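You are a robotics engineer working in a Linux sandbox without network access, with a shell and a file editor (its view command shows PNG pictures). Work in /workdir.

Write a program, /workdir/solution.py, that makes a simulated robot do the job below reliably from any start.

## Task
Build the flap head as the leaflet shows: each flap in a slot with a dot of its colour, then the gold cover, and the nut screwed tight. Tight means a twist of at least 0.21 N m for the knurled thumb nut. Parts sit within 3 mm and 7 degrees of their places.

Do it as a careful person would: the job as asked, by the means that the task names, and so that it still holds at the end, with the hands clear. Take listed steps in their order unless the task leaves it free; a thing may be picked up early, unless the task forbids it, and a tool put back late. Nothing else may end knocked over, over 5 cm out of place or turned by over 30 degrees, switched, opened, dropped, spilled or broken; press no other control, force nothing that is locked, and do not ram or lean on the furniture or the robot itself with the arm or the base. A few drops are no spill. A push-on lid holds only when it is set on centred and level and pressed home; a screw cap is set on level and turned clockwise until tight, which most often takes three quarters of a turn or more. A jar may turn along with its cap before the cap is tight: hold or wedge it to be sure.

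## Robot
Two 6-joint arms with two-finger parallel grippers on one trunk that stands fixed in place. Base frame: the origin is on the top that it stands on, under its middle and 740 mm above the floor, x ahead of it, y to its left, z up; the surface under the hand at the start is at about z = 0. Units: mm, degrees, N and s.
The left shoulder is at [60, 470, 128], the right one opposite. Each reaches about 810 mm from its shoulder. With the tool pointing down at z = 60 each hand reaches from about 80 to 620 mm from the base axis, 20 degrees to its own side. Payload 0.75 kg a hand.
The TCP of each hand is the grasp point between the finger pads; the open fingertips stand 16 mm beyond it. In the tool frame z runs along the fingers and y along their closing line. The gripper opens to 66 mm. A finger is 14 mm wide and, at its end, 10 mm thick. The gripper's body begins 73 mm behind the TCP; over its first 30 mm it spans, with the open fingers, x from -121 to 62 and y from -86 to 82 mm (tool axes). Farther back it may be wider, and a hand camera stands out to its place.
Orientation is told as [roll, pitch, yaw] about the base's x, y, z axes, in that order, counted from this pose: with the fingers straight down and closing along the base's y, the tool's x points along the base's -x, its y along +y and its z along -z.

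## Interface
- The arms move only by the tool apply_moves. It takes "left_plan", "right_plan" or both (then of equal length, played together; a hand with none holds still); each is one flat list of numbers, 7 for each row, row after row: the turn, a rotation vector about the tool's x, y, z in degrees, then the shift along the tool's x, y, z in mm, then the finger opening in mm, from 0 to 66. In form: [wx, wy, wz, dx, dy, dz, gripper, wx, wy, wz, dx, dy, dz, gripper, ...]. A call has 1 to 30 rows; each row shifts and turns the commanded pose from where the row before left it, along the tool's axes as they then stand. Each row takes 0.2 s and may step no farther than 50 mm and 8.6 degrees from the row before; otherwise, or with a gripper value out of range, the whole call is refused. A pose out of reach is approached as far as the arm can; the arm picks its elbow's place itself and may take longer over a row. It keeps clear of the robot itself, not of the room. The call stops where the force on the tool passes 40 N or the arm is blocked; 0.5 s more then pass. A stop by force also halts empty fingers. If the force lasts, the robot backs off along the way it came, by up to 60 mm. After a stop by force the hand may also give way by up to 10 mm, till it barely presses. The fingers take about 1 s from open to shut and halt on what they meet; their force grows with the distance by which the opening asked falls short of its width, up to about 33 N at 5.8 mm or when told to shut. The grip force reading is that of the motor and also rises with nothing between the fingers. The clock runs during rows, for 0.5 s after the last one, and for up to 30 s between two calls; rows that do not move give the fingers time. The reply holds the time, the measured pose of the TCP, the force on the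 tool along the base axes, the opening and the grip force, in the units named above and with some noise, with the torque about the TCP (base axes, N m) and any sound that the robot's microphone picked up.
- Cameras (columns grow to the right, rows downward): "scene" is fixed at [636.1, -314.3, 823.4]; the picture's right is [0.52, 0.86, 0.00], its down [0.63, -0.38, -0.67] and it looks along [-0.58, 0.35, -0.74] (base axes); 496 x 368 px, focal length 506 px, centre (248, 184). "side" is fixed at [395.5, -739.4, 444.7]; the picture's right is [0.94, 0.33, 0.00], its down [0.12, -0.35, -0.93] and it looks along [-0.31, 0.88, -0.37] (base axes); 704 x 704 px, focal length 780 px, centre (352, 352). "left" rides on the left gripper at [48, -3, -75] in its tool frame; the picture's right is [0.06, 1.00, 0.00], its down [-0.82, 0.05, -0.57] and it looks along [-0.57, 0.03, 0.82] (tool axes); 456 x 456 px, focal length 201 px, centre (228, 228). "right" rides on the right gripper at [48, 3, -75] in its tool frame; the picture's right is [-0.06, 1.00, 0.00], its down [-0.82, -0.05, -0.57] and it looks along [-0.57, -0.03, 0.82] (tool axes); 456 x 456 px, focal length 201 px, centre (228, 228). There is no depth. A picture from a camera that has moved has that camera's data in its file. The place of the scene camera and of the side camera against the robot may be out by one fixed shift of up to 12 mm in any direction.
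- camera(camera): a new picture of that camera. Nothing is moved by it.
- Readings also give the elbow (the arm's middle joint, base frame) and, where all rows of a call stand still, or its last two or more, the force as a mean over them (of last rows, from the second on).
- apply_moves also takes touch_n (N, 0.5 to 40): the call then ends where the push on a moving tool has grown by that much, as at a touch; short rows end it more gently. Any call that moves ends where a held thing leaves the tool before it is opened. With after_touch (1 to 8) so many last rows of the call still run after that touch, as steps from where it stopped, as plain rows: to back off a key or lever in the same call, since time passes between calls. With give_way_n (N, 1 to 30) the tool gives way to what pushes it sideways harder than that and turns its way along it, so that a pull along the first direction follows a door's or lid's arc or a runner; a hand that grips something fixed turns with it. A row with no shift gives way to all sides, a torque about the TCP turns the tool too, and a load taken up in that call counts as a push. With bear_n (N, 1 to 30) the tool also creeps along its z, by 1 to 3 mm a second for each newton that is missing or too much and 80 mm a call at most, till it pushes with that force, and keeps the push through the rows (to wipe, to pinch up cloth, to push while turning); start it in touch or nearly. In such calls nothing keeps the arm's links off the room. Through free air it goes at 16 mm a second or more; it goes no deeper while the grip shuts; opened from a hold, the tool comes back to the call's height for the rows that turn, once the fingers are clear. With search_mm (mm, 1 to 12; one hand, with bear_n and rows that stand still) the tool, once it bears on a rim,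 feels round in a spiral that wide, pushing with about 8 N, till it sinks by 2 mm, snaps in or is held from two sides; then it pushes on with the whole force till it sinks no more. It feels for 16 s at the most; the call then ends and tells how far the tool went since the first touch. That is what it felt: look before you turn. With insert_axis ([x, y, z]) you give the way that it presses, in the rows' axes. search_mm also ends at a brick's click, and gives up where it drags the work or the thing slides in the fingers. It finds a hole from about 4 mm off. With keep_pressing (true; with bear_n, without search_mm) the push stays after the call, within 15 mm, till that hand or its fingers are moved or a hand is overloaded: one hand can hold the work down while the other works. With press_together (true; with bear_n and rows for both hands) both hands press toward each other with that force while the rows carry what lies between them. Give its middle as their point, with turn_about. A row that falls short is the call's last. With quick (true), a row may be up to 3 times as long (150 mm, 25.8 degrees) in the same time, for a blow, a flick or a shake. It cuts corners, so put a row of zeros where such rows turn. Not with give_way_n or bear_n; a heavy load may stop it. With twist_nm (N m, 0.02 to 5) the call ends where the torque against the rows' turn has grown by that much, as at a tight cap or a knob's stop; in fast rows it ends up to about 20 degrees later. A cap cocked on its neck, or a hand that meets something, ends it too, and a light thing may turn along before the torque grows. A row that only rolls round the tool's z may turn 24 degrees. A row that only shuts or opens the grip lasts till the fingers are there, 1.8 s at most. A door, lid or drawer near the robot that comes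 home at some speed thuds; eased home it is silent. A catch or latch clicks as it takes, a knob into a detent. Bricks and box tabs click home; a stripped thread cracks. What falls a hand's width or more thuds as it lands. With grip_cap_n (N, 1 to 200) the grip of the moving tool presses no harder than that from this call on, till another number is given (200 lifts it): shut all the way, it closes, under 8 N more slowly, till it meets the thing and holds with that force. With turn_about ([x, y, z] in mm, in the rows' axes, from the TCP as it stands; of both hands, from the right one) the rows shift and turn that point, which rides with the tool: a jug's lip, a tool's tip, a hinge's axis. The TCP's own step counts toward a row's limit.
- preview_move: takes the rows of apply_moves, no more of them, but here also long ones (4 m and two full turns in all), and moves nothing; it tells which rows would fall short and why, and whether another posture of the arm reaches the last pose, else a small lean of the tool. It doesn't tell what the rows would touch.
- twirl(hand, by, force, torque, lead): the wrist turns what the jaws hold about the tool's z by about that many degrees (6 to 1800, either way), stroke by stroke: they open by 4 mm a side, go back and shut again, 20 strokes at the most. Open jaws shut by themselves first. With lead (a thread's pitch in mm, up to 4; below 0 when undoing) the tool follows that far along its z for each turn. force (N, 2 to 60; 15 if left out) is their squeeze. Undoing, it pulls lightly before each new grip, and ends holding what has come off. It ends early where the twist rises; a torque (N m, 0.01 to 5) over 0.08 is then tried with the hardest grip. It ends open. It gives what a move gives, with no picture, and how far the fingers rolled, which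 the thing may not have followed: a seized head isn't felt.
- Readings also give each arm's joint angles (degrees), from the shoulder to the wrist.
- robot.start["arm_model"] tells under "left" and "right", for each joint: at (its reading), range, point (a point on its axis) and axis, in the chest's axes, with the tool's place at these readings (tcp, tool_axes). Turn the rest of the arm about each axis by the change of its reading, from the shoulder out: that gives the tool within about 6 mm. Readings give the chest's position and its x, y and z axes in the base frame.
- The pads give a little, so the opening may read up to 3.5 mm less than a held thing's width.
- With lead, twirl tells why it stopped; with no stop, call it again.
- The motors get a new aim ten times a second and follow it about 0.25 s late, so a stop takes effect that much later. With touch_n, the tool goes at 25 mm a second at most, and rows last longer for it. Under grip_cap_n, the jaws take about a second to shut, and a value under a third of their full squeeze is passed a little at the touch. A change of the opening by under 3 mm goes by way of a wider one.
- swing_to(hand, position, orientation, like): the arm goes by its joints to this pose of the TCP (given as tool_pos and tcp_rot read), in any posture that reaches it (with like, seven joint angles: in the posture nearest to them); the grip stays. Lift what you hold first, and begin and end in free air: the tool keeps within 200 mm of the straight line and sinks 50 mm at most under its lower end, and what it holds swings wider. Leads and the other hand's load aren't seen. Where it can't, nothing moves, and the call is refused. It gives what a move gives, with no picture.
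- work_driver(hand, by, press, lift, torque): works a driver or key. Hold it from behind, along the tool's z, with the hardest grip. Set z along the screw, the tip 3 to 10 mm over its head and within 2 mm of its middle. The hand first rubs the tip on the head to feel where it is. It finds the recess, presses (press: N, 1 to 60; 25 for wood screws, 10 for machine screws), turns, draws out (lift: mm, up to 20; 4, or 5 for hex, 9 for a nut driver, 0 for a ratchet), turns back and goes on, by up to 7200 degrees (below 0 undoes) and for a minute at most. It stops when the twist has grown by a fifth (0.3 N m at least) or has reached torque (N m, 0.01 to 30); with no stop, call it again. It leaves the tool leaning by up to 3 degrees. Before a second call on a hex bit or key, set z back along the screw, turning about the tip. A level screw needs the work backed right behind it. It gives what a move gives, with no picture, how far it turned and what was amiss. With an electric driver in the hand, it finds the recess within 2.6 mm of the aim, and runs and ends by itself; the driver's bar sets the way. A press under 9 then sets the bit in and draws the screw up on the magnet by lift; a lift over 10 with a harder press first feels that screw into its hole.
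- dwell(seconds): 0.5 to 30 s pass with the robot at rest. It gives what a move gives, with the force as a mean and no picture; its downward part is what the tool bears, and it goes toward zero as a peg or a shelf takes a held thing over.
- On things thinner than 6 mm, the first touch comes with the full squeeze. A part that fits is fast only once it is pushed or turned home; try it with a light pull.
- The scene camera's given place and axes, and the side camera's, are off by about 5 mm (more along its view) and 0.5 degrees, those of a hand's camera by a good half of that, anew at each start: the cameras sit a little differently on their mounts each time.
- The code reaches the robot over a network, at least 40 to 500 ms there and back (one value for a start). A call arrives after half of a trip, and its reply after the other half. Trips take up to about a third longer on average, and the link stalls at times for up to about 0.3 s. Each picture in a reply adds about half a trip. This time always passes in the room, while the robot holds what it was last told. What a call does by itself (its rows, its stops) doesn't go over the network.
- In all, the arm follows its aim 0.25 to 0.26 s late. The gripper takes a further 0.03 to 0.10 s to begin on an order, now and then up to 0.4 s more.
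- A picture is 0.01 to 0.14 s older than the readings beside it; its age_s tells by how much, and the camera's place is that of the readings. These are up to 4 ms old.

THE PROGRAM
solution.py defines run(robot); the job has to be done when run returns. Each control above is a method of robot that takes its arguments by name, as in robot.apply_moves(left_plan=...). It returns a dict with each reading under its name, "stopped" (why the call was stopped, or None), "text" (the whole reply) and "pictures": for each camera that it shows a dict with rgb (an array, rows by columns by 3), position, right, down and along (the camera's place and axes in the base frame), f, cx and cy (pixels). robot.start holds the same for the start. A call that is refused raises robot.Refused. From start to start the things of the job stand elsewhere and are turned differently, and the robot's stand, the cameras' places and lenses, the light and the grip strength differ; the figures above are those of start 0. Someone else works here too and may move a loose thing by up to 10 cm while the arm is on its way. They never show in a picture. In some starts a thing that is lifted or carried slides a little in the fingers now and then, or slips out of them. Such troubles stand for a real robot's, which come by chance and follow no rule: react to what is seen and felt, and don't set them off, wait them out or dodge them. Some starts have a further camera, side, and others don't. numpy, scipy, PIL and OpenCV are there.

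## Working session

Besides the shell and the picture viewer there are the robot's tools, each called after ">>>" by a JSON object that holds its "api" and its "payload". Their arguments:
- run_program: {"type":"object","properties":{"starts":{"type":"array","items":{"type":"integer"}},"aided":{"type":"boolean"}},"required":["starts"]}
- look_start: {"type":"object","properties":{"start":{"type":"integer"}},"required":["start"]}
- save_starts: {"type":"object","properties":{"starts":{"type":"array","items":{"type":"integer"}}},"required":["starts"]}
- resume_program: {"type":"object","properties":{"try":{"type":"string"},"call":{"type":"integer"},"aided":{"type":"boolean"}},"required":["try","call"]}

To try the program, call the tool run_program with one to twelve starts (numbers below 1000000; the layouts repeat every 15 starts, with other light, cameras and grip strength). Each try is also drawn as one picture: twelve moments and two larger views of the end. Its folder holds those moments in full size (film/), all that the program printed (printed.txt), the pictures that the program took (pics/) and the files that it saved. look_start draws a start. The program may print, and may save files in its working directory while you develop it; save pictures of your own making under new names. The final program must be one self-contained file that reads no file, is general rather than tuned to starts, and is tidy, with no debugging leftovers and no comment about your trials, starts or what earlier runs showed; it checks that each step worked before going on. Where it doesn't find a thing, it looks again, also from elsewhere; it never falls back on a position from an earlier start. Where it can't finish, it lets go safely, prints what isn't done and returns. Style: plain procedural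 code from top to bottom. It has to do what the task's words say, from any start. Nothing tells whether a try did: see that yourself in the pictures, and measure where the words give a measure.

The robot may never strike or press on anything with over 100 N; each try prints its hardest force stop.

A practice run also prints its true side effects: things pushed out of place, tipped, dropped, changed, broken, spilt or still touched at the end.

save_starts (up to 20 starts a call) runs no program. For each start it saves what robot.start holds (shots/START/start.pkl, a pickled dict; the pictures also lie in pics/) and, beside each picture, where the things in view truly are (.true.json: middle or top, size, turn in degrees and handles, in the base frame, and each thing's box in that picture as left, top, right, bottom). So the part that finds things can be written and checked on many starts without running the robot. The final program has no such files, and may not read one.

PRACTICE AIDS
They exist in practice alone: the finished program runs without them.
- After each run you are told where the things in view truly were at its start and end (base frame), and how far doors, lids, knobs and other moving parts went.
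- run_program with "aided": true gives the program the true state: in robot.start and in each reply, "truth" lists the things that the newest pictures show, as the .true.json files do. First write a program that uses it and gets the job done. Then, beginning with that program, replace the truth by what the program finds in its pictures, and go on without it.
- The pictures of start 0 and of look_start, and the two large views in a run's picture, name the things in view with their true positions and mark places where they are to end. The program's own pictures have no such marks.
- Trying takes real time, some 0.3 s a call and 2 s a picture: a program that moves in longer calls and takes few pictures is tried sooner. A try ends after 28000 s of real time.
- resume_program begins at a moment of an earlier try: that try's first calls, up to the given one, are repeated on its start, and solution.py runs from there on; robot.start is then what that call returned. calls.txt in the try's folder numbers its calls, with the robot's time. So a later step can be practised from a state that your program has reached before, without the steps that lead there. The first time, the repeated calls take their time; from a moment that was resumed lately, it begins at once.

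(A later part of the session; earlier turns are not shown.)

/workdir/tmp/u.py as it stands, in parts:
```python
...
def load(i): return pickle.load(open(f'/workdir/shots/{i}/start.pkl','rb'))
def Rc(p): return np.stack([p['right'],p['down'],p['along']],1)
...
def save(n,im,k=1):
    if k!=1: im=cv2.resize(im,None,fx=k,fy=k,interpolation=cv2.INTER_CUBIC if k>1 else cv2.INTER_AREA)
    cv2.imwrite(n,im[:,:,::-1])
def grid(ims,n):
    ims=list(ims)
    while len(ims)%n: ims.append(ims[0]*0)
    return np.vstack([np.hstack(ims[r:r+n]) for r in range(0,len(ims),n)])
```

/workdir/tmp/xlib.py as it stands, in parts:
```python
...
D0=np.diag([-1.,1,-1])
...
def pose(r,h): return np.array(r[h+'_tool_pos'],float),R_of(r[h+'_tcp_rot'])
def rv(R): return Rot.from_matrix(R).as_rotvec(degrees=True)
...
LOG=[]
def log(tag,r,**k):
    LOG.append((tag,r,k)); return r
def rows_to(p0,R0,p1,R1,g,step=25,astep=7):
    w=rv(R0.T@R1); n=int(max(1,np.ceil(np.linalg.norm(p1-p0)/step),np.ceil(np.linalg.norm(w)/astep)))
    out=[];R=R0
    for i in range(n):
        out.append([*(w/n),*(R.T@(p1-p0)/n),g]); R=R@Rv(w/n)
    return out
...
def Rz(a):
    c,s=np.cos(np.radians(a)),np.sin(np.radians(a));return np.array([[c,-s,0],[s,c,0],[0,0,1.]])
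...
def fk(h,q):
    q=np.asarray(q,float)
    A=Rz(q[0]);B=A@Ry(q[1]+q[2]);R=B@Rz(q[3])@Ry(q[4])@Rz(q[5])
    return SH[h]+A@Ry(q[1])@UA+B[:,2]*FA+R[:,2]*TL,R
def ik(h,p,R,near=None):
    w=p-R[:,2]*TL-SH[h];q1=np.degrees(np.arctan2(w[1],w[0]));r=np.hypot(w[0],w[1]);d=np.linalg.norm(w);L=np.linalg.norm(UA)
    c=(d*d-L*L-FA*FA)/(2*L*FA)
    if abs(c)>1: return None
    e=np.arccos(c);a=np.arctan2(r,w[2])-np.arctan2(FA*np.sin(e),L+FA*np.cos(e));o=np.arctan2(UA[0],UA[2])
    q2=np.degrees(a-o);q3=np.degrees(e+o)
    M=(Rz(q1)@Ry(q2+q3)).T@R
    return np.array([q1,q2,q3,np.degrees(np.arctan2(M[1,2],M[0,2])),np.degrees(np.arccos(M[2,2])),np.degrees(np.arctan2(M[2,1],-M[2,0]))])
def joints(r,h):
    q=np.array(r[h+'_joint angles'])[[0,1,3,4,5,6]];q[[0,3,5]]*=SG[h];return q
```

View /workdir/tmp/z.png

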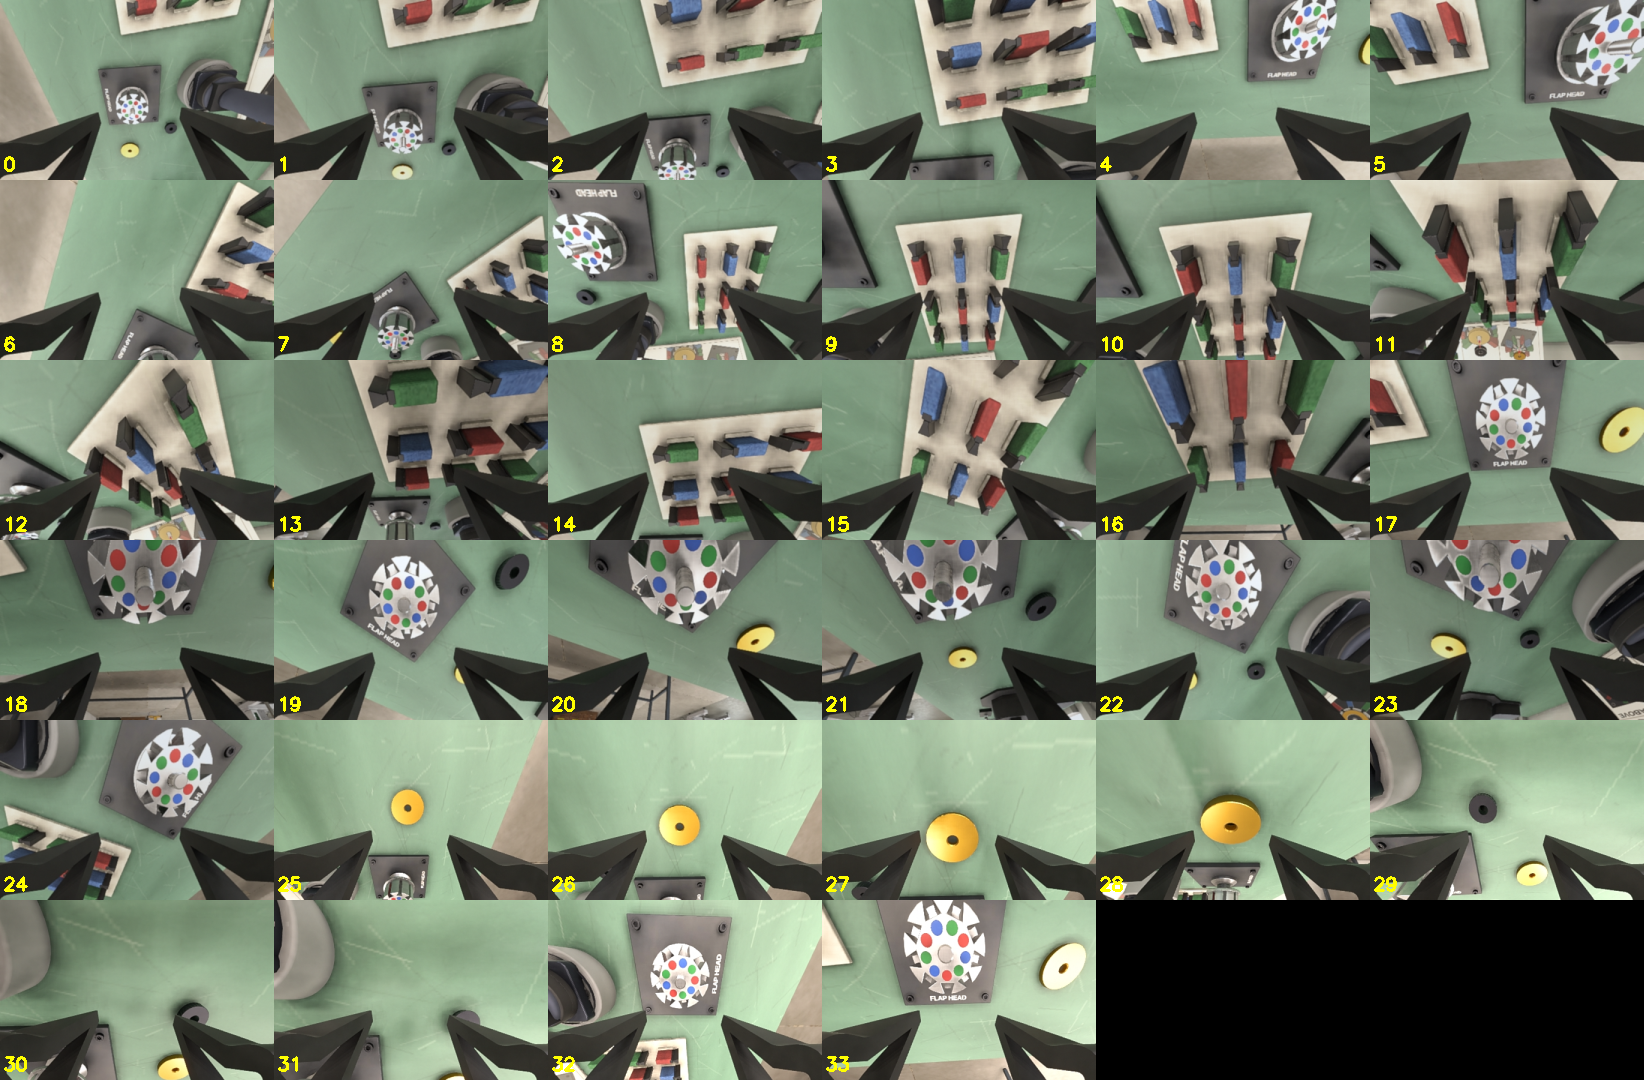

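```bash
cd /workdir/tmp && cat > cal.py <<'E'
from u import *
from scipy.optimize import least_squares
from scipy.spatial import ConvexHull
from xlib import Rz
def seg(a,b,n,m=.12):
    a,b=np.array(a,float),np.array(b,float);t=np.linspace(m,1-m,n)[:,None]
    return np.hstack([a+t*(b-a),np.tile((b-a)/np.linalg.norm(b-a),(n,1))])
def circ(c,r,n,a0=0,a1=360):
    a=np.radians(a0+(np.arange(n)+.5)*(a1-a0)/n)
    return np.stack([c[0]+r*np.cos(a),c[1]+r*np.sin(a),c[2]+0*a,-np.sin(a),np.cos(a),0*a],1)
def mv(E,R,t): return np.hstack([E[:,:3]@R.T+t,E[:,3:]@R.T])
def prism(poly,z0,z1,R=np.eye(3),t=0): return ConvexHull(np.array([[x,y,z] for x,y in poly for z in (z0,z1)])@R.T+t).equations
def ngon(r,n=16): return [(r*np.cos(a),r*np.sin(a)) for a in np.arange(n)*2*np.pi/n]
def hidden(P,eye,solids,eps=.25):
    h=np.zeros(len(P),bool);D=eye-P
    for S in solids:
        a=P@S[:,:3].T+S[:,3]+eps;b=D@S[:,:3].T
        with np.errstate(all='ignore'): t=-a/b
        lo=np.where(b<0,t,0).max(1).clip(0);hi=np.where(b>0,t,1).min(1)
        h|=lo<hi
    return h
G0=dict(rd=15.5,rdot=4.1,ri=21.2,wi=6.1,ro=30.3,wo=3.3,zt=73,zs=98,rs=4.6,pl=65,sc=55,zsc=12,
   a0=5.7,a1=3.0,l1=10.5,c=3.9,l2=15,p=5.1,l4=43,h=35,hx=70,hy=-176,hyaw=5,x0=21.5,hl=102,hw=72,hox=0,zf=8)
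def flap(g):
    a0,a1,l1,c,l2,p,l4,h=[g[k] for k in 'a0 a1 l1 c l2 p l4 h'.split()]
    E=[seg((0,-a0,h),(0,a0,h),6),seg((0,-a0,0),(0,a0,0),6),seg((l4,-p+1,h),(l4,p-1,h),3),seg((l2,-c,h),(l2,c,h),3,.25)]
    for s in (1,-1):
        E+=[seg((0,s*a0,0),(0,s*a0,h),8),seg((0,s*a0,h),(l1,s*a1,h),5),seg((0,s*a0,0),(l1,s*a1,0),4),seg((l2+3,s*p,h-.6),(l4-2,s*p,h-.6),8),seg((l1,s*c,h),(l2,s*c,h),2,.3)]
    S=[[(0,-a0),(0,a0),(l1,a1),(l1,-a1)],[(l1,-c),(l1,c),(l2,c),(l2,-c)],[(l2-2,-p),(l2-2,p),(l4,p),(l4,-p)]]
    return np.vstack(E),S
def model(g,solids=False):
    E=[];S=[];zt=g['zt'];H=np.array([150,20,0.])
    for k in range(9):
        R=Rz(40*k);ao=np.degrees(np.arcsin(g['wo']/g['ro']));xo=np.sqrt(g['ro']**2-g['wo']**2)
        e=[circ((g['rd'],0,zt),g['rdot'],12),circ((0,0,zt),g['ro'],5,ao+2,38-ao)]
        for s in(1,-1): e+=[seg((g['ri'],s*g['wi'],zt),(xo,s*g['wo'],zt),5,.2),seg((g['ri'],s*g['wi'],zt),(g['ri'],s*3.,zt),1,.5)]
        E.append(mv(np.vstack(e),R,H))
    E.append(circ(H+[0,0,g['zs']],g['rs'],16))
    pl=g['pl']
    for k in range(4): E.append(mv(np.vstack([seg((pl,-pl,8),(pl,pl,8),24,.04),seg((pl,-pl,0),(pl,pl,0),24,.04)]),Rz(90*k),H))
    if solids: S+=[prism(ngon(30.3),30,zt,t=H),prism(ngon(34),28,38,t=H),prism(ngon(5),zt,g['zs']-.5,t=H),prism([(pl,pl),(pl,-pl),(-pl,pl),(-pl,-pl)],0,8,t=H)]
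    Rh=Rz(g['hyaw']+180);th=np.array([g['hx'],g['hy'],0]);F,FS=flap(g)
    for i in(-1,0,1):
        for j in(-1,0,1):
            t=th+Rh@[64*i-g['x0'],46*j,g['zf']];E.append(mv(F,Rh,t))
            if solids: S+=[prism(s,0,g['h']-(.6 if n==2 else 0),Rh,t) for n,s in enumerate(FS)]
    hl,hw=g['hl'],g['hw'];c=[(hl,hw),(-hl,hw),(-hl,-hw),(hl,-hw)]
    for k in range(4):
        for z in(0,8): E.append(mv(seg((*c[k],z),(*c[k-1],z),24,.04),Rh,th+Rh@[g['hox'],0,0]))
    if solids: S.append(prism(c,0,8,Rh,th+Rh@[g['hox'],0,0]))
    return (np.vstack(E),S) if solids else np.vstack(E)
def pj(X,R,t,f=201.3):
    c=(X-t)@R;return c[:,:2]/c[:,2:]*f+228,c[:,2]
def fingermask(uv):
    u,v=uv.T
    return (v<178)|((u>175)&(u<292)&(v<300))
def measure(im,uv,n,rad,sig):
    s=np.arange(-rad-1,rad+1.01,.25);tg=n[:,::-1]*[1,-1]
    prof=0
    for o in(-1,0,1):
        xy=(uv[:,None]+s[None,:,None]*n[:,None]+o*tg[:,None]-.5).astype(np.float32)
        prof=prof+cv2.remap(im,xy[...,0],xy[...,1],cv2.INTER_CUBIC)/3
    d=np.linalg.norm(prof[:,6:]-prof[:,:-6],axis=2);s=s[3:-3]
    pk=(d[:,1:-1]>=d[:,2:])&(d[:,1:-1]>=d[:,:-2])
    sc=np.sqrt(d[:,1:-1])*pk*np.exp(-.5*(s[1:-1]/sig)**2);k=sc.argmax(1)+1;i=np.arange(len(k))
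    a,b,c=d[i,k-1],d[i,k],d[i,k+1]
    return s[k]+.25*.5*(a-c)/np.minimum(a-2*b+c,-1e-6),b*(sc.max(1)>0)
def obs(p,E,S,R,t,rad,sig):
    uv,z=pj(E[:,:3],R,t);ok=(z>20)&(uv>4).all(1)&(uv<452).all(1)&fingermask(uv)&(z<260)
    i=np.where(ok)[0];i=i[~hidden(E[i,:3],t,S)]
    d=pj(E[i,:3]+.1*E[i,3:],R,t)[0]-uv[i];d/=np.linalg.norm(d,axis=1)[:,None];n=d[:,::-1]*[1,-1]
    o,st=measure(p['im'],uv[i],n,rad,sig);k=st>14
    return i[k],(uv[i]+o[:,None]*n)[k],n[k],np.minimum(st[k]/50,1)
def fitpose(p,E,S,R,t,sched):
    for rad in sched:
        i,m,n,w=obs(p,E,S,R,t,rad,rad*.7)
        f=lambda x:((pj(E[i,:3],Rot.from_rotvec(x[:3]/150).as_matrix()@R,t+x[3:])[0]-m)*n).sum(1)*w
        x=least_squares(f,np.zeros(6),loss='cauchy',f_scale=rad/5).x
        R=Rot.from_rotvec(x[:3]/150).as_matrix()@R;t=t+x[3:]
    r=f(x)
    return R,t,(np.abs(r)<.4).mean(),len(r)
def draw(p,E,S,R,t,k=3):
    im=cv2.resize(p['rgb'],None,fx=k,fy=k,interpolation=cv2.INTER_CUBIC)
    uv,z=pj(E[:,:3],R,t);i=np.where((z>20)&(uv>0).all(1)&(uv<456).all(1))[0];i=i[~hidden(E[i,:3],t,S)]
    for u,v in uv[i]: cv2.circle(im,(int((u*k-.5)*16),int((v*k-.5)*16)),16,(255,255,0),-1,cv2.LINE_AA,4)
    return im
if __name__=='__main__':
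    L=pickle.load(open('../runs/004_start0/log.pkl','rb'))
    pics=[list(r['pictures'].values())[0] for t,r,k in L if t=='cam']
    E,S=model(G0,True);out={}
    for j in [0,1,2,3,4,5,8,9,10,11,12,13,14,15,16,17,19,22,24,32,33]:
        p=pics[j];p['im']=p['rgb'].astype(np.float32);R,t=Rc(p),p['position']
        g=cv2.GaussianBlur(p['im'],(0,0),1);mag=np.sqrt(sum((cv2.Sobel(g,-1,a,1-a)**2).sum(2) for a in(0,1)));mag=cv2.GaussianBlur(np.minimum(mag,150),(0,0),1.5)
        uv,z=pj(E[:,:3],R,t);i=np.where((z>20)&(uv>4).all(1)&(uv<452).all(1)&fingermask(uv)&(z<260))[0];i=i[~hidden(E[i,:3],t,S)]
        c=[]
        for dx in range(-20,21,2):
            for dy in range(-20,21,2):
                q=pj(E[i,:3],R,t+[dx,dy,0])[0].astype(int).clip(0,455);c.append((mag[q[:,1],q[:,0]].mean(),dx,dy))
        best=None
        for _,dx,dy in sorted(c)[-3:]:
            r=fitpose(p,E,S,R,t+[dx,dy,0],[6,6,4,4,3,3,2,2])
            if best is None or r[2]*r[3]>best[2]*best[3]: best=r
        print(j,best[2:],best[1]-t,Rot.from_matrix(best[0]@R.T).as_rotvec(degrees=True));out[j]=(p,best[0],best[1])
    pickle.dump(out,open('calviews.pkl','wb'))
    save('z.png',grid([draw(out[j][0],E,S,*out[j][1:],2)[:460] for j in (5,8,11,14)],2))
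E
time python3 cal.py
```

```text
0 (np.float64(0.4489311163895487), 421) [-11.43  -8.18  -1.77] [2.36 0.23 0.8 ]
1 (np.float64(0.5673289183222958), 453) [-3.06 -5.42 -3.08] [ 1.96  2.63 -0.1 ]
2 (np.float64(0.38631346578366443), 453) [ 2.18  0.35 -4.42] [0.86 3.38 0.66]
3 (np.float64(0.5670886075949367), 395) [ 3.59 -2.54 -2.11] [ 0.97  3.58 -0.76]
4 (np.float64(0.4781818181818182), 550) [-8.44 -5.96  2.68] [1.68 0.76 0.74]
5 (np.float64(0.41252699784017277), 463) [-2.58 -5.73  0.77] [1.67 2.25 0.6 ]
8 (np.float64(0.43943298969072164), 776) [-6.09 -1.48 -3.9 ] [1.18 2.28 0.67]
9 (np.float64(0.4800637958532695), 627) [-2.56 -1.08 -1.65] [ 0.75  2.58 -0.97]
10 (np.float64(0.4436936936936937), 444) [-2.91  0.58 -1.64] [ 0.24  2.25 -1.1 ]
11 (np.float64(0.43891402714932126), 442) [-1.87  3.05  1.16] [ 1.25  1.87 -1.42]
12 (np.float64(0.4314214463840399), 401) [-0.13  4.33  2.2 ] [ 0.36  1.52 -1.32]
13 (np.float64(0.5610328638497653), 426) [ 1.34 -0.7   1.62] [ 0.67  1.65 -1.44]
14 (np.float64(0.5056433408577878), 443) [ 0.27 -1.09 -0.38] [ 0.75  2.19 -1.15]
15 (np.float64(0.5086505190311419), 289) [ 1.04 -4.72  2.15] [ 1.07  2.46 -1.33]
16 (np.float64(0.36042402826855124), 283) [-0.2  -6.02 -0.23] [-0.35  2.15 -0.69]
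17 (np.float64(0.6062176165803109), 386) [-12.54  -5.26   1.64] [ 1.27 -1.47 -0.13]
19 (np.float64(0.7025495750708215), 353) [-2.07 -3.97  1.11] [ 1.19  2.57 -0.1 ]
22 (np.float64(0.7202380952380952), 336) [-3.31 -0.07 -1.81] [ 0.71  2.58 -0.08]
24 (np.float64(0.6563981042654028), 422) [-8.09 -5.23  1.56] [ 1.1   2.01 -0.49]
32 (np.float64(0.6505263157894737), 475) [0.15 5.21 2.25] [ 2.34 -1.26 -2.57]
33 (np.float64(0.7076023391812866), 342) [-4.69  3.97 -0.37] [ 2.72 -0.55 -2.96]
real	0m19.073s
user	0m18.506s
sys	0m0.527s
```

View /workdir/tmp/z.png

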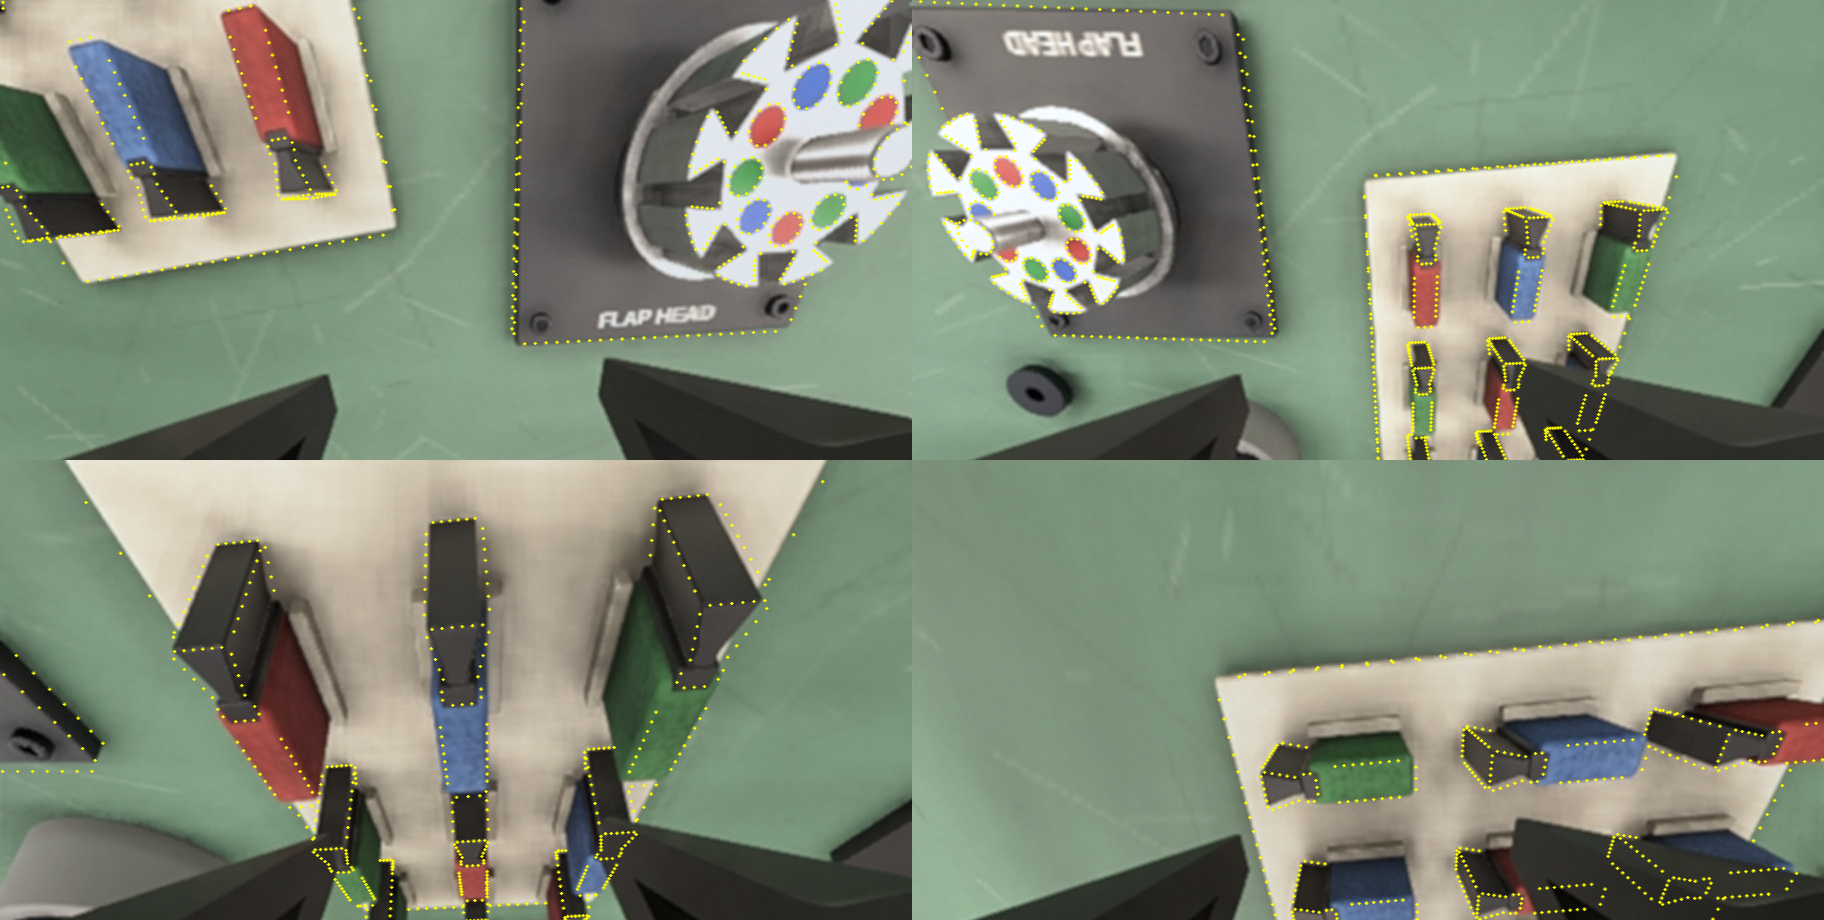

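```bash
cd /workdir/tmp && cat > cal2.py <<'E'
from cal import *
V=pickle.load(open('calviews.pkl','rb'))
g=dict(G0);keys=[k for k in g if k not in('sc','zsc','hox','zf')]+['hox']
V={j:list(v) for j,v in V.items()}
for it,rad in enumerate([3,3,2.5,2,2,1.5,1.5]):
    E,S=model(g,True)
    if it==2:
        for j in V: V[j][1:]=fitpose(V[j][0],E,S,V[j][0]['position']*0+V[j][1] if 0 else V[j][1],V[j][2],[5,4,4,3,3])[:2]
    O={j:obs(v[0],E,S,v[1],v[2],rad,rad*.7) for j,v in V.items()}
    for inner in range(3):
        E=model(g);dE=[(model({**g,k:g[k]+.01})-E)[:,:3]/.01 for k in keys]
        n=len(keys)+6*len(V);H=np.eye(n)*1e-3;b=np.zeros(n);rs=[]
        for a,(j,(p,R,t)) in enumerate(V.items()):
            i,m,nn,w=O[j];f=lambda X,R,t:((pj(X,R,t)[0]-m)*nn).sum(1)
            X=E[i,:3];r=f(X,R,t);J=np.zeros((len(r),n))
            for k in range(len(keys)): J[:,k]=(f(X+dE[k][i]*.01,R,t)-r)/.01
            for k in range(6):
                x=np.eye(6)[k]*.01;J[:,len(keys)+6*a+k]=(f(X,Rot.from_rotvec(x[:3]/150).as_matrix()@R,t+x[3:])-r)/.01
            ww=w**2/(1+(r/(rad/5))**2);H+=J.T@(J*ww[:,None]);b-=J.T@(r*ww);rs.append(np.median(abs(r)))
        x=np.linalg.solve(H,b)
        for k,d in zip(keys,x): g[k]+=d
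        for a,j in enumerate(V):
            y=x[len(keys)+6*a:][:6];V[j][1]=Rot.from_rotvec(y[:3]/150).as_matrix()@V[j][1];V[j][2]=V[j][2]+y[3:]
print({k:round(float(v),2) for k,v in g.items()},np.round(rs,2))
pickle.dump((g,V),open('cal2.pkl','wb'))
for j,(p,R,t) in V.items(): print(j,t-p['position'],Rot.from_matrix(R@Rc(p).T).as_rotvec(degrees=True))
E,S=model(g,True)
def crop(j,a,b,c,d,k=6,dr=True):
    p=dict(V[j][0]);p['rgb']=(255*(p['rgb']/255)**.65).astype(np.uint8)
    return (draw(p,E,S,*V[j][1:],k) if dr else cv2.resize(p['rgb'],None,fx=k,fy=k,interpolation=cv2.INTER_CUBIC))[a*k:b*k,c*k:d*k]
save('z.png',np.vstack([crop(11,10,140,80,390,dr=False),crop(13,15,85,110,420,dr=False)]))
E
time python3 cal2.py
```

```text
{'rd': 15.33, 'rdot': 4.01, 'ri': 21.03, 'wi': 5.75, 'ro': 30.27, 'wo': 2.92, 'zt': 74.6, 'zs': 99.76, 'rs': 4.73, 'pl': 65.15, 'sc': 55.0, 'zsc': 12.0, 'a0': 4.66, 'a1': 2.76, 'l1': 11.32, 'c': 5.39, 'l2': 16.07, 'p': 5.75, 'l4': 42.29, 'h': 34.35, 'hx': 72.96, 'hy': -175.57, 'hyaw': 4.61, 'x0': 13.22, 'hl': 101.06, 'hw': 71.55, 'hox': 7.2, 'zf': 8.0} [0.29 0.25 0.24 0.19 0.19 0.19 0.24 0.24 0.21 0.29 0.23 0.22 0.23 0.22 0.44 0.14 0.1  0.11 0.15 0.17 0.15]
0 [-3.37 -3.19 -0.1 ] [1.29 2.61 0.29]
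1 [-3.8  -1.5  -0.78] [ 0.88  2.57 -0.41]
2 [-4.27 -1.13 -0.71] [ 0.77  2.51 -0.87]
3 [-3.62 -2.18 -1.7 ] [ 0.82  2.82 -1.13]
4 [-3.75 -6.42  2.44] [ 1.83  2.58 -0.14]
5 [-4.43 -5.49  2.47] [ 1.56  2.38 -0.77]
8 [-8.63 -1.6  -1.91] [ 1.03  2.34 -0.65]
9 [-8.83 -1.   -1.61] [ 0.72  2.2  -1.2 ]
10 [-8.48 -1.52 -1.65] [ 0.7   2.06 -1.46]
11 [-7.42  0.78  1.54] [ 1.6   1.62 -1.95]
12 [-6.1   0.88  1.02] [ 1.23  1.44 -1.93]
13 [-4.25 -1.13  0.61] [ 0.97  1.76 -1.74]
14 [-5.76 -1.49 -0.68] [ 0.84  2.14 -1.5 ]
15 [-4.66 -3.58  1.61] [ 0.71  2.37 -1.47]
16 [-6.6  -6.32  0.53] [-0.18  2.23 -1.36]
17 [-3.68 -5.22  2.58] [ 1.28  2.54 -0.35]
19 [-1.88 -4.    1.58] [ 1.19  2.63 -0.1 ]
22 [-3.28 -0.06 -1.38] [ 0.7   2.59 -0.08]
24 [-7.27 -5.18  2.13] [ 1.14  2.27 -0.63]
32 [0.23 4.67 2.76] [ 2.5  -1.24 -2.81]
33 [-4.37  3.91  0.21] [ 2.72 -0.41 -2.94]
real	0m13.620s
user	0m17.548s
sys	0m0.545s
```

View /workdir/tmp/z.png

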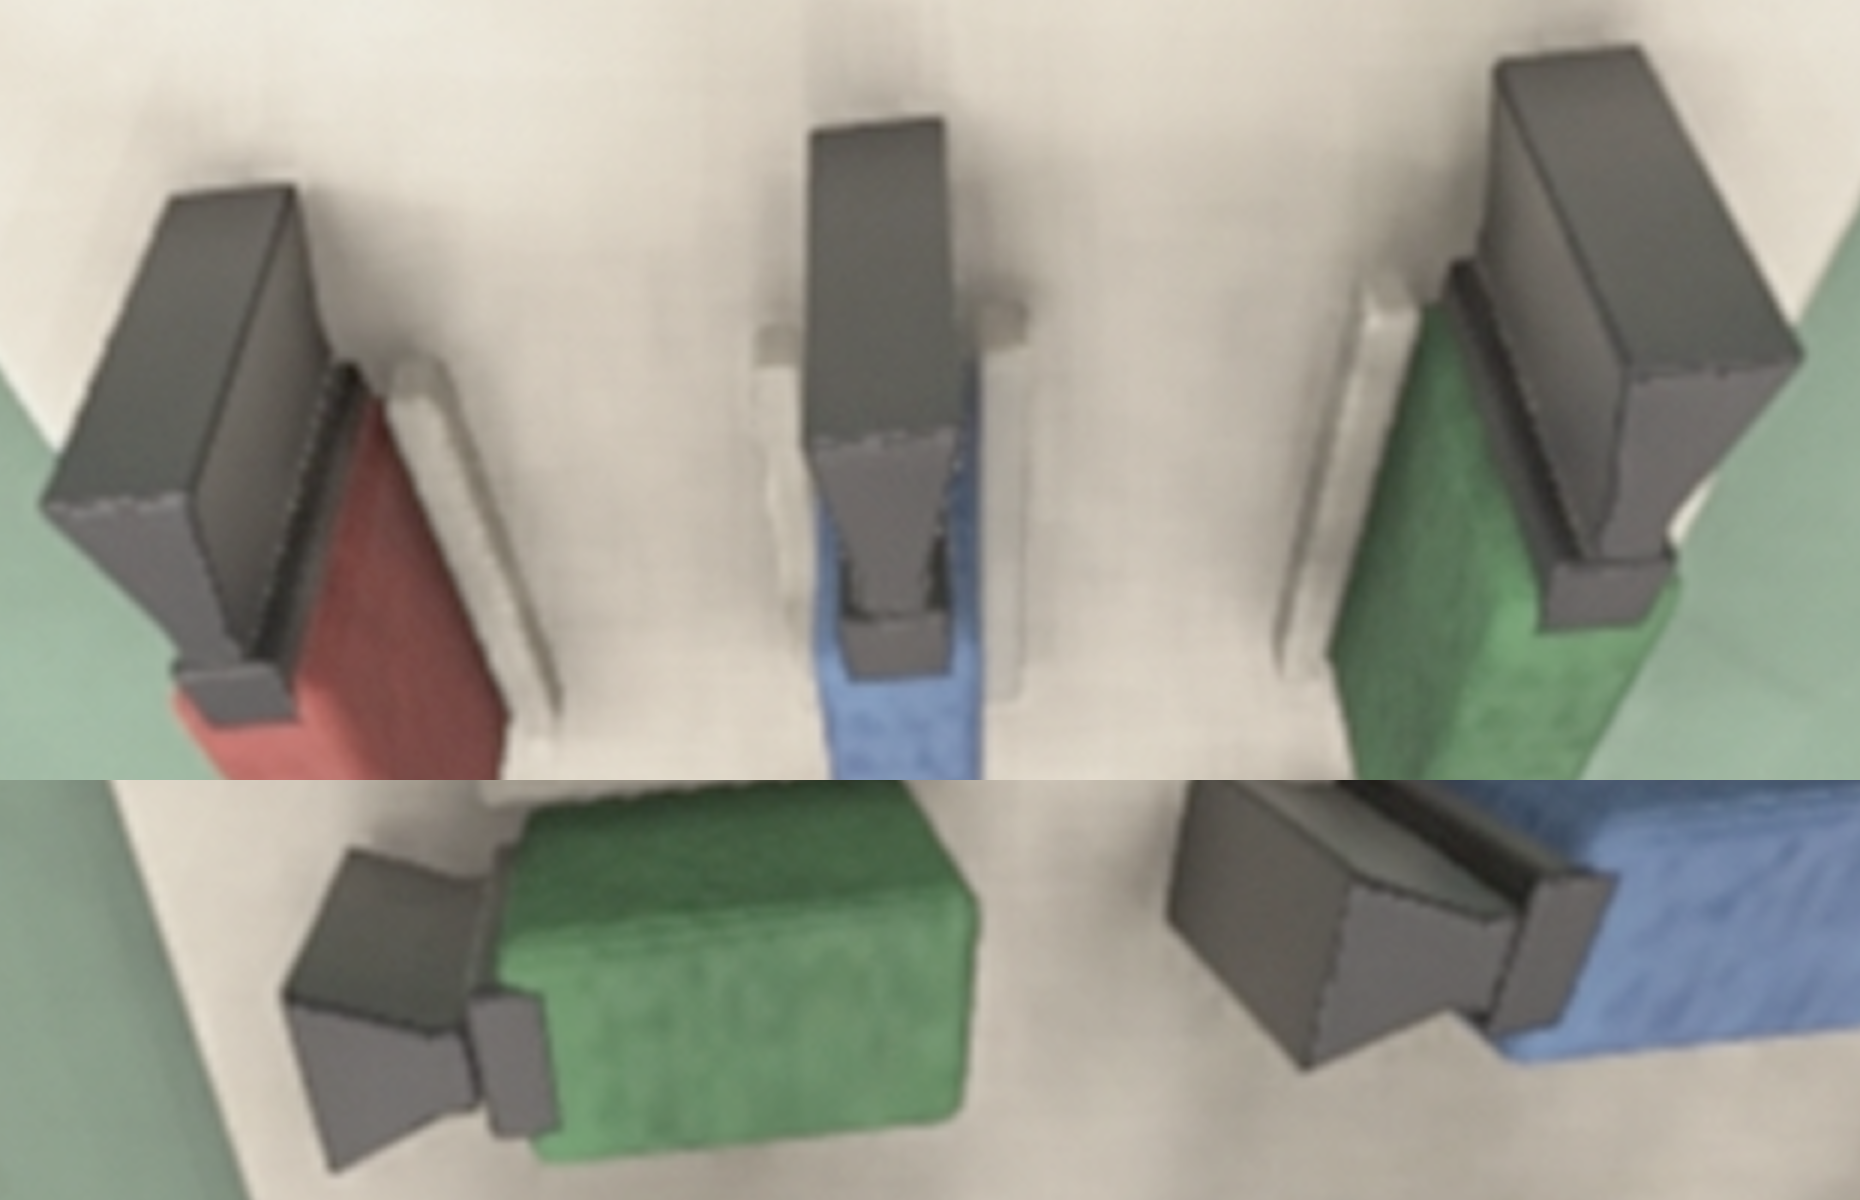

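```bash
cd /workdir/tmp && python3 - <<'E'
import re
s=open('cal.py').read()
a=s.index('def flap(g)');b=s.index('def model(')
s=s[:a]+'''def flap(g):
    a0,a1,l0,l1,c,l2,p,l4,h,hc,hp,zb=[g[k] for k in 'a0 a1 l0 l1 c l2 p l4 h hc hp zb'.split()]
    E=[seg((0,-a0,h),(0,a0,h),6,.2),seg((0,-a0,zb),(0,a0,zb),6,.2),seg((l4-.3,-p+2,hp-.3),(l4-.3,p-2,hp-.3),3),seg((l2,-c,hc),(l2,c,hc),4,.25)]
    for s in (1,-1):
        E+=[seg((0,s*a0,0),(0,s*a0,h),8),seg((0,s*a0,h),(l0,s*a1,h),5,.15),seg((0,s*a0,zb),(l0,s*a1,zb),4,.15),seg((l2+3,s*(p-.3),hp-.3),(l4-3,s*(p-.3),hp-.3),8),seg((l1,s*c,hc),(l2,s*c,hc),2,.45),seg((l1,s*c,hc),(l1,s*a1,hc),1,.5),seg((l1,s*c,10),(l1,s*c,h),4),seg((l4-.3,s*(p-.3),8),(l4-.3,s*(p-.3),h-3),5)]
    S=[([(0,-a0),(0,a0),(l0,a1),(l0,-a1)],h),([(l0-1,-a1),(l0-1,a1),(l1+1,a1),(l1+1,-a1)],h),([(l1,-c),(l1,c),(l2,c),(l2,-c)],hc),([(l2-2,-p+.3),(l2-2,p-.3),(l4-.3,p-.3),(l4-.3,-p+.3)],hp-.3)]
    return np.vstack(E),S
'''+s[b:]
s=s.replace("[prism(s,0,g['h']-(.6 if n==2 else 0),Rh,t) for n,s in enumerate(FS)]","[prism(s,0,z,Rh,t) for s,z in FS]")
s=s.replace("def hidden(P,eye,solids,eps=.25)","def hidden(P,eye,solids,eps=.05)")
open('cal.py','w').write(s)
s=open('cal2.py').read()
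s=s.replace("V=pickle.load(open('calviews.pkl','rb'))\ng=dict(G0);keys=[k for k in g if k not in('sc','zsc','hox','zf')]+['hox']","g,V=pickle.load(open('cal2.pkl','rb'))\ng.update(a0=4.8,a1=2.2,l0=8.5,l1=11,l2=15,c=4.3,p=6,h=34,hc=35,hp=34,zb=0.,l4=43);keys=[k for k in g if k not in('sc','zsc','x0','zf')]")
s=s.replace("open('cal2.pkl','wb')","open('cal3.pkl','wb')").replace("for j,(p,R,t) in V.items(): print","if 0:print").replace("[3,3,2.5,2,2,1.5,1.5]","[2.5,2,2,1.5,1.5,1.5,1.2]").replace("if it==2:","if it==1:")
s=s[:s.index("save('z.png'")]+"save('z.png',np.vstack([crop(11,10,140,80,390),crop(13,15,85,110,420)]))\n"
open('cal3.py','w').write(s)
E
python3 cal3.py
```

```text
{'rd': 15.42, 'rdot': 4.04, 'ri': 21.15, 'wi': 5.78, 'ro': 30.44, 'wo': 2.94, 'zt': 74.75, 'zs': 100.04, 'rs': 4.76, 'pl': 65.44, 'sc': 55.0, 'zsc': 12.0, 'a0': 4.64, 'a1': 2.04, 'l1': 11.23, 'c': 3.92, 'l2': 16.05, 'p': 5.98, 'l4': 42.4, 'h': 34.98, 'hx': 72.9, 'hy': -176.21, 'hyaw': 4.62, 'x0': 13.22, 'hl': 101.39, 'hw': 71.59, 'hox': 7.49, 'zf': 8.0, 'l0': 9.11, 'hc': 34.94, 'hp': 34.58, 'zb': 0.49} [0.31 0.26 0.24 0.18 0.19 0.2  0.22 0.21 0.2  0.29 0.23 0.21 0.19 0.21 0.29 0.13 0.1  0.11 0.16 0.16 0.15]
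```

View /workdir/tmp/z.png

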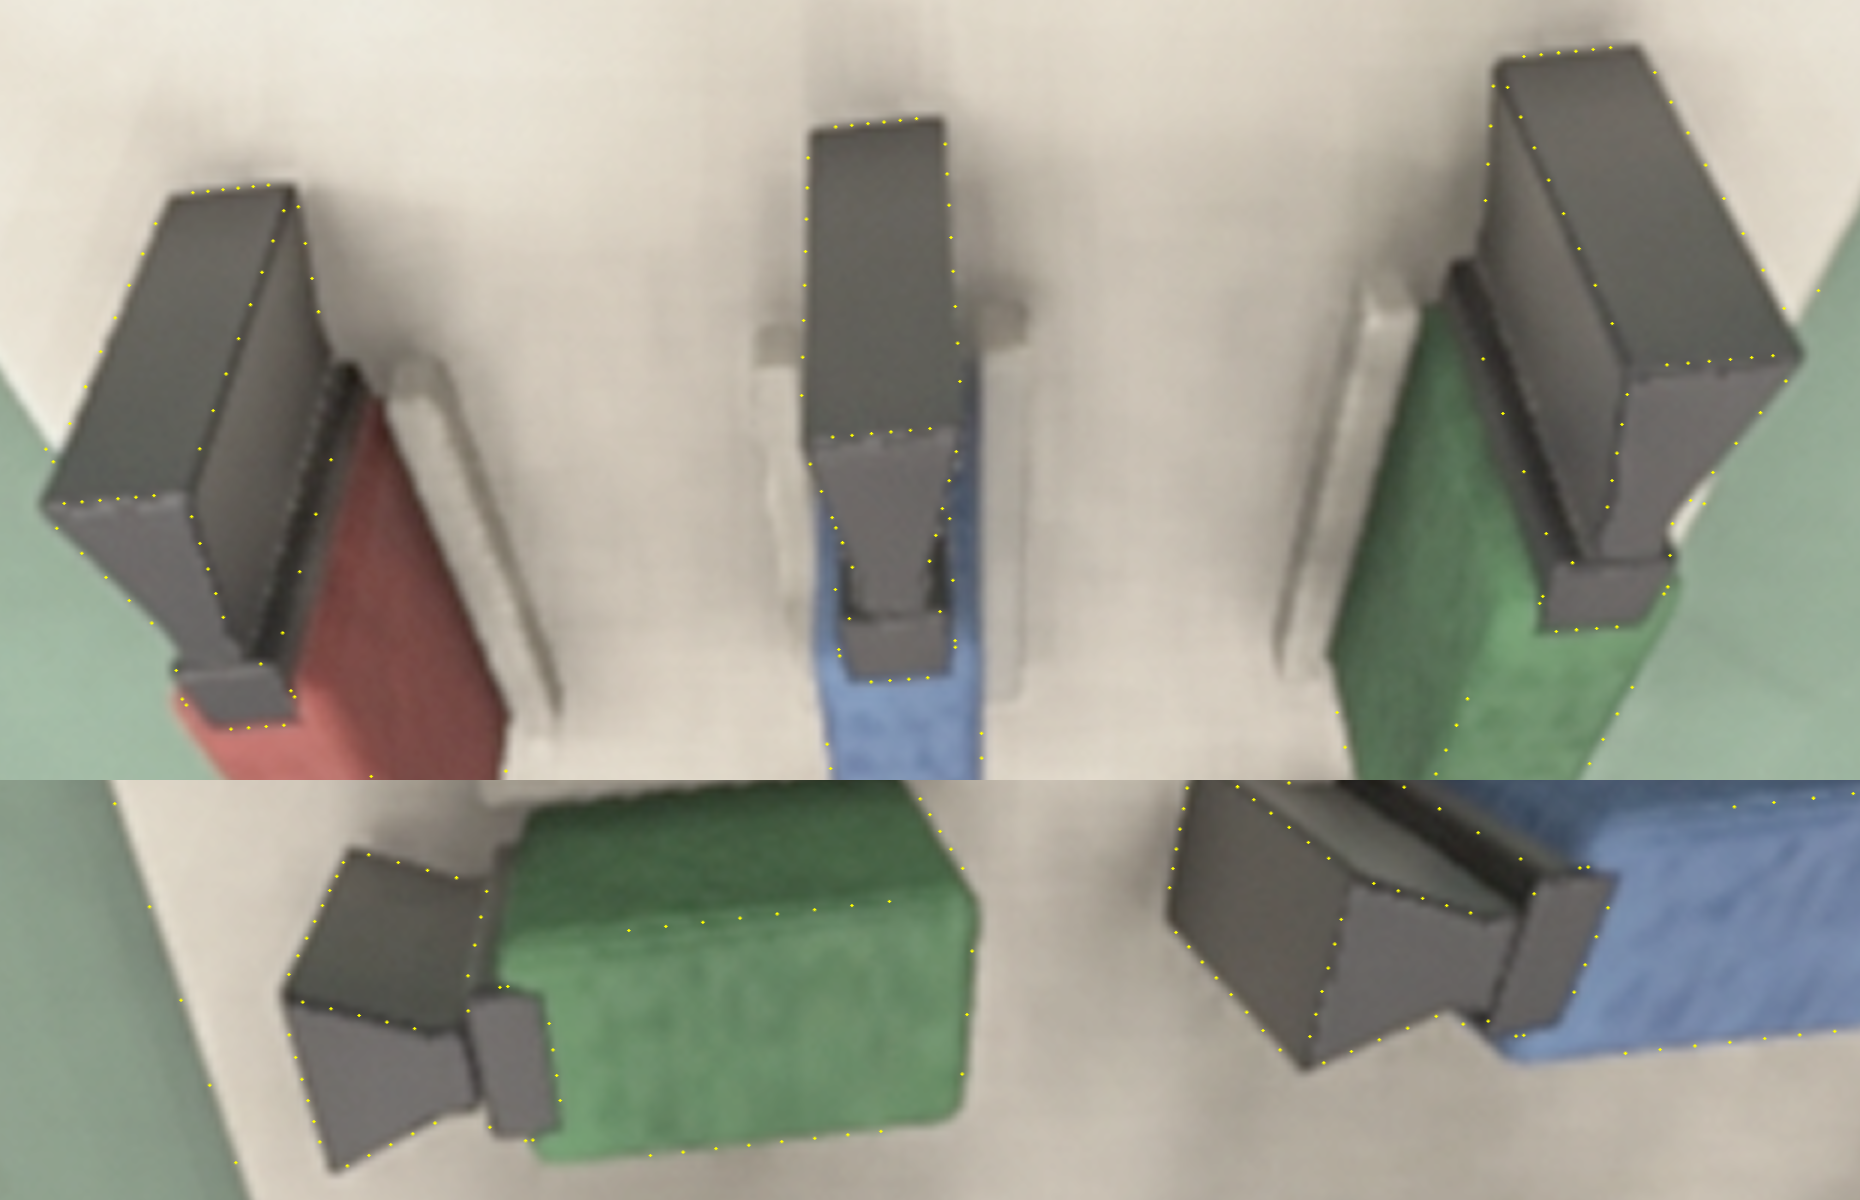

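```bash
cd /workdir && cat >> tmp/xlib.py <<'E'
def qest(r,h):
    q0=joints(r,h);p,R=pose(r,h);pf,Rf=fk(h,q0)
    J=np.zeros((6,6))
    for j in range(6):
        a,B=fk(h,q0+np.eye(6)[j]*.01);J[:,j]=np.r_[(a-pf)/.1,rv(B@Rf.T)/.05]/.01
    e=np.r_[(p-pf)/.1,rv(R@Rf.T)/.05]
    return q0+np.linalg.solve(J.T@J+np.eye(6)/.04**2,J.T@e)
E
cat tmp/xlib.py > solution.py; cat >> solution.py <<'E'
def run(robot):
    h='right';C=list(pose(robot.start,h))
    def goq(q,tag,g=66,extra=0):
        q0=ik(h,*C);n=int(max(1,np.ceil(np.abs(q-q0).max()/4)));rows=[]
        for i in range(1,n+1):
            b=fk(h,q0+(q-q0)*i/n);rows+=rows_to(*C,*b,g,50,8.5);C[:]=b
        rows+=[[0]*6+[g]]*extra
        for i in range(0,len(rows),30):
            r=robot.apply_moves(**{h+'_plan':[float(x) for row in rows[i:i+30] for x in row]})
        log(tag,r,q=q.copy())
    def cam(): log('cam',robot.camera(camera=h))
    q=ik(h,np.array([190,50,140.]),Rz(40)@D0)
    goq(q,'go',extra=2);cam()
    B=np.array([0,-.85,0,0,0,0]);A=np.array([1,2,1.6,1.5,1.2,1.8])
    for i,s in enumerate(np.r_[np.arange(0,1,.1),np.arange(1,-1,-.1),np.arange(-1,1.01,.1)]):
        goq(q+B+A*s,'sweep')
        if i%5==0: cam()
    for k in range(5): goq(q+B+A,'hold')
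    rng=np.random.default_rng(0)
    HB=np.array([.35,.95,.6,.55,.3,.6])
    for k in range(30):
        qm=qest(LOG[-1][1],h) if LOG[-1][0]!='cam' else qest(LOG[-2][1],h)
        goq(qm+B,'centre')
        qm=qest(LOG[-1][1],h)
        d=np.sign(q-qm+rng.normal(0,.3,6))*rng.uniform(0,.4,6)
        goq(qm+B+d+np.sign(d)*HB,'jump',extra=k%2*2)
        if k%3==0: cam()
    pickle.dump(LOG,open('log.pkl','wb'))
E
```

```text
(no output)
```

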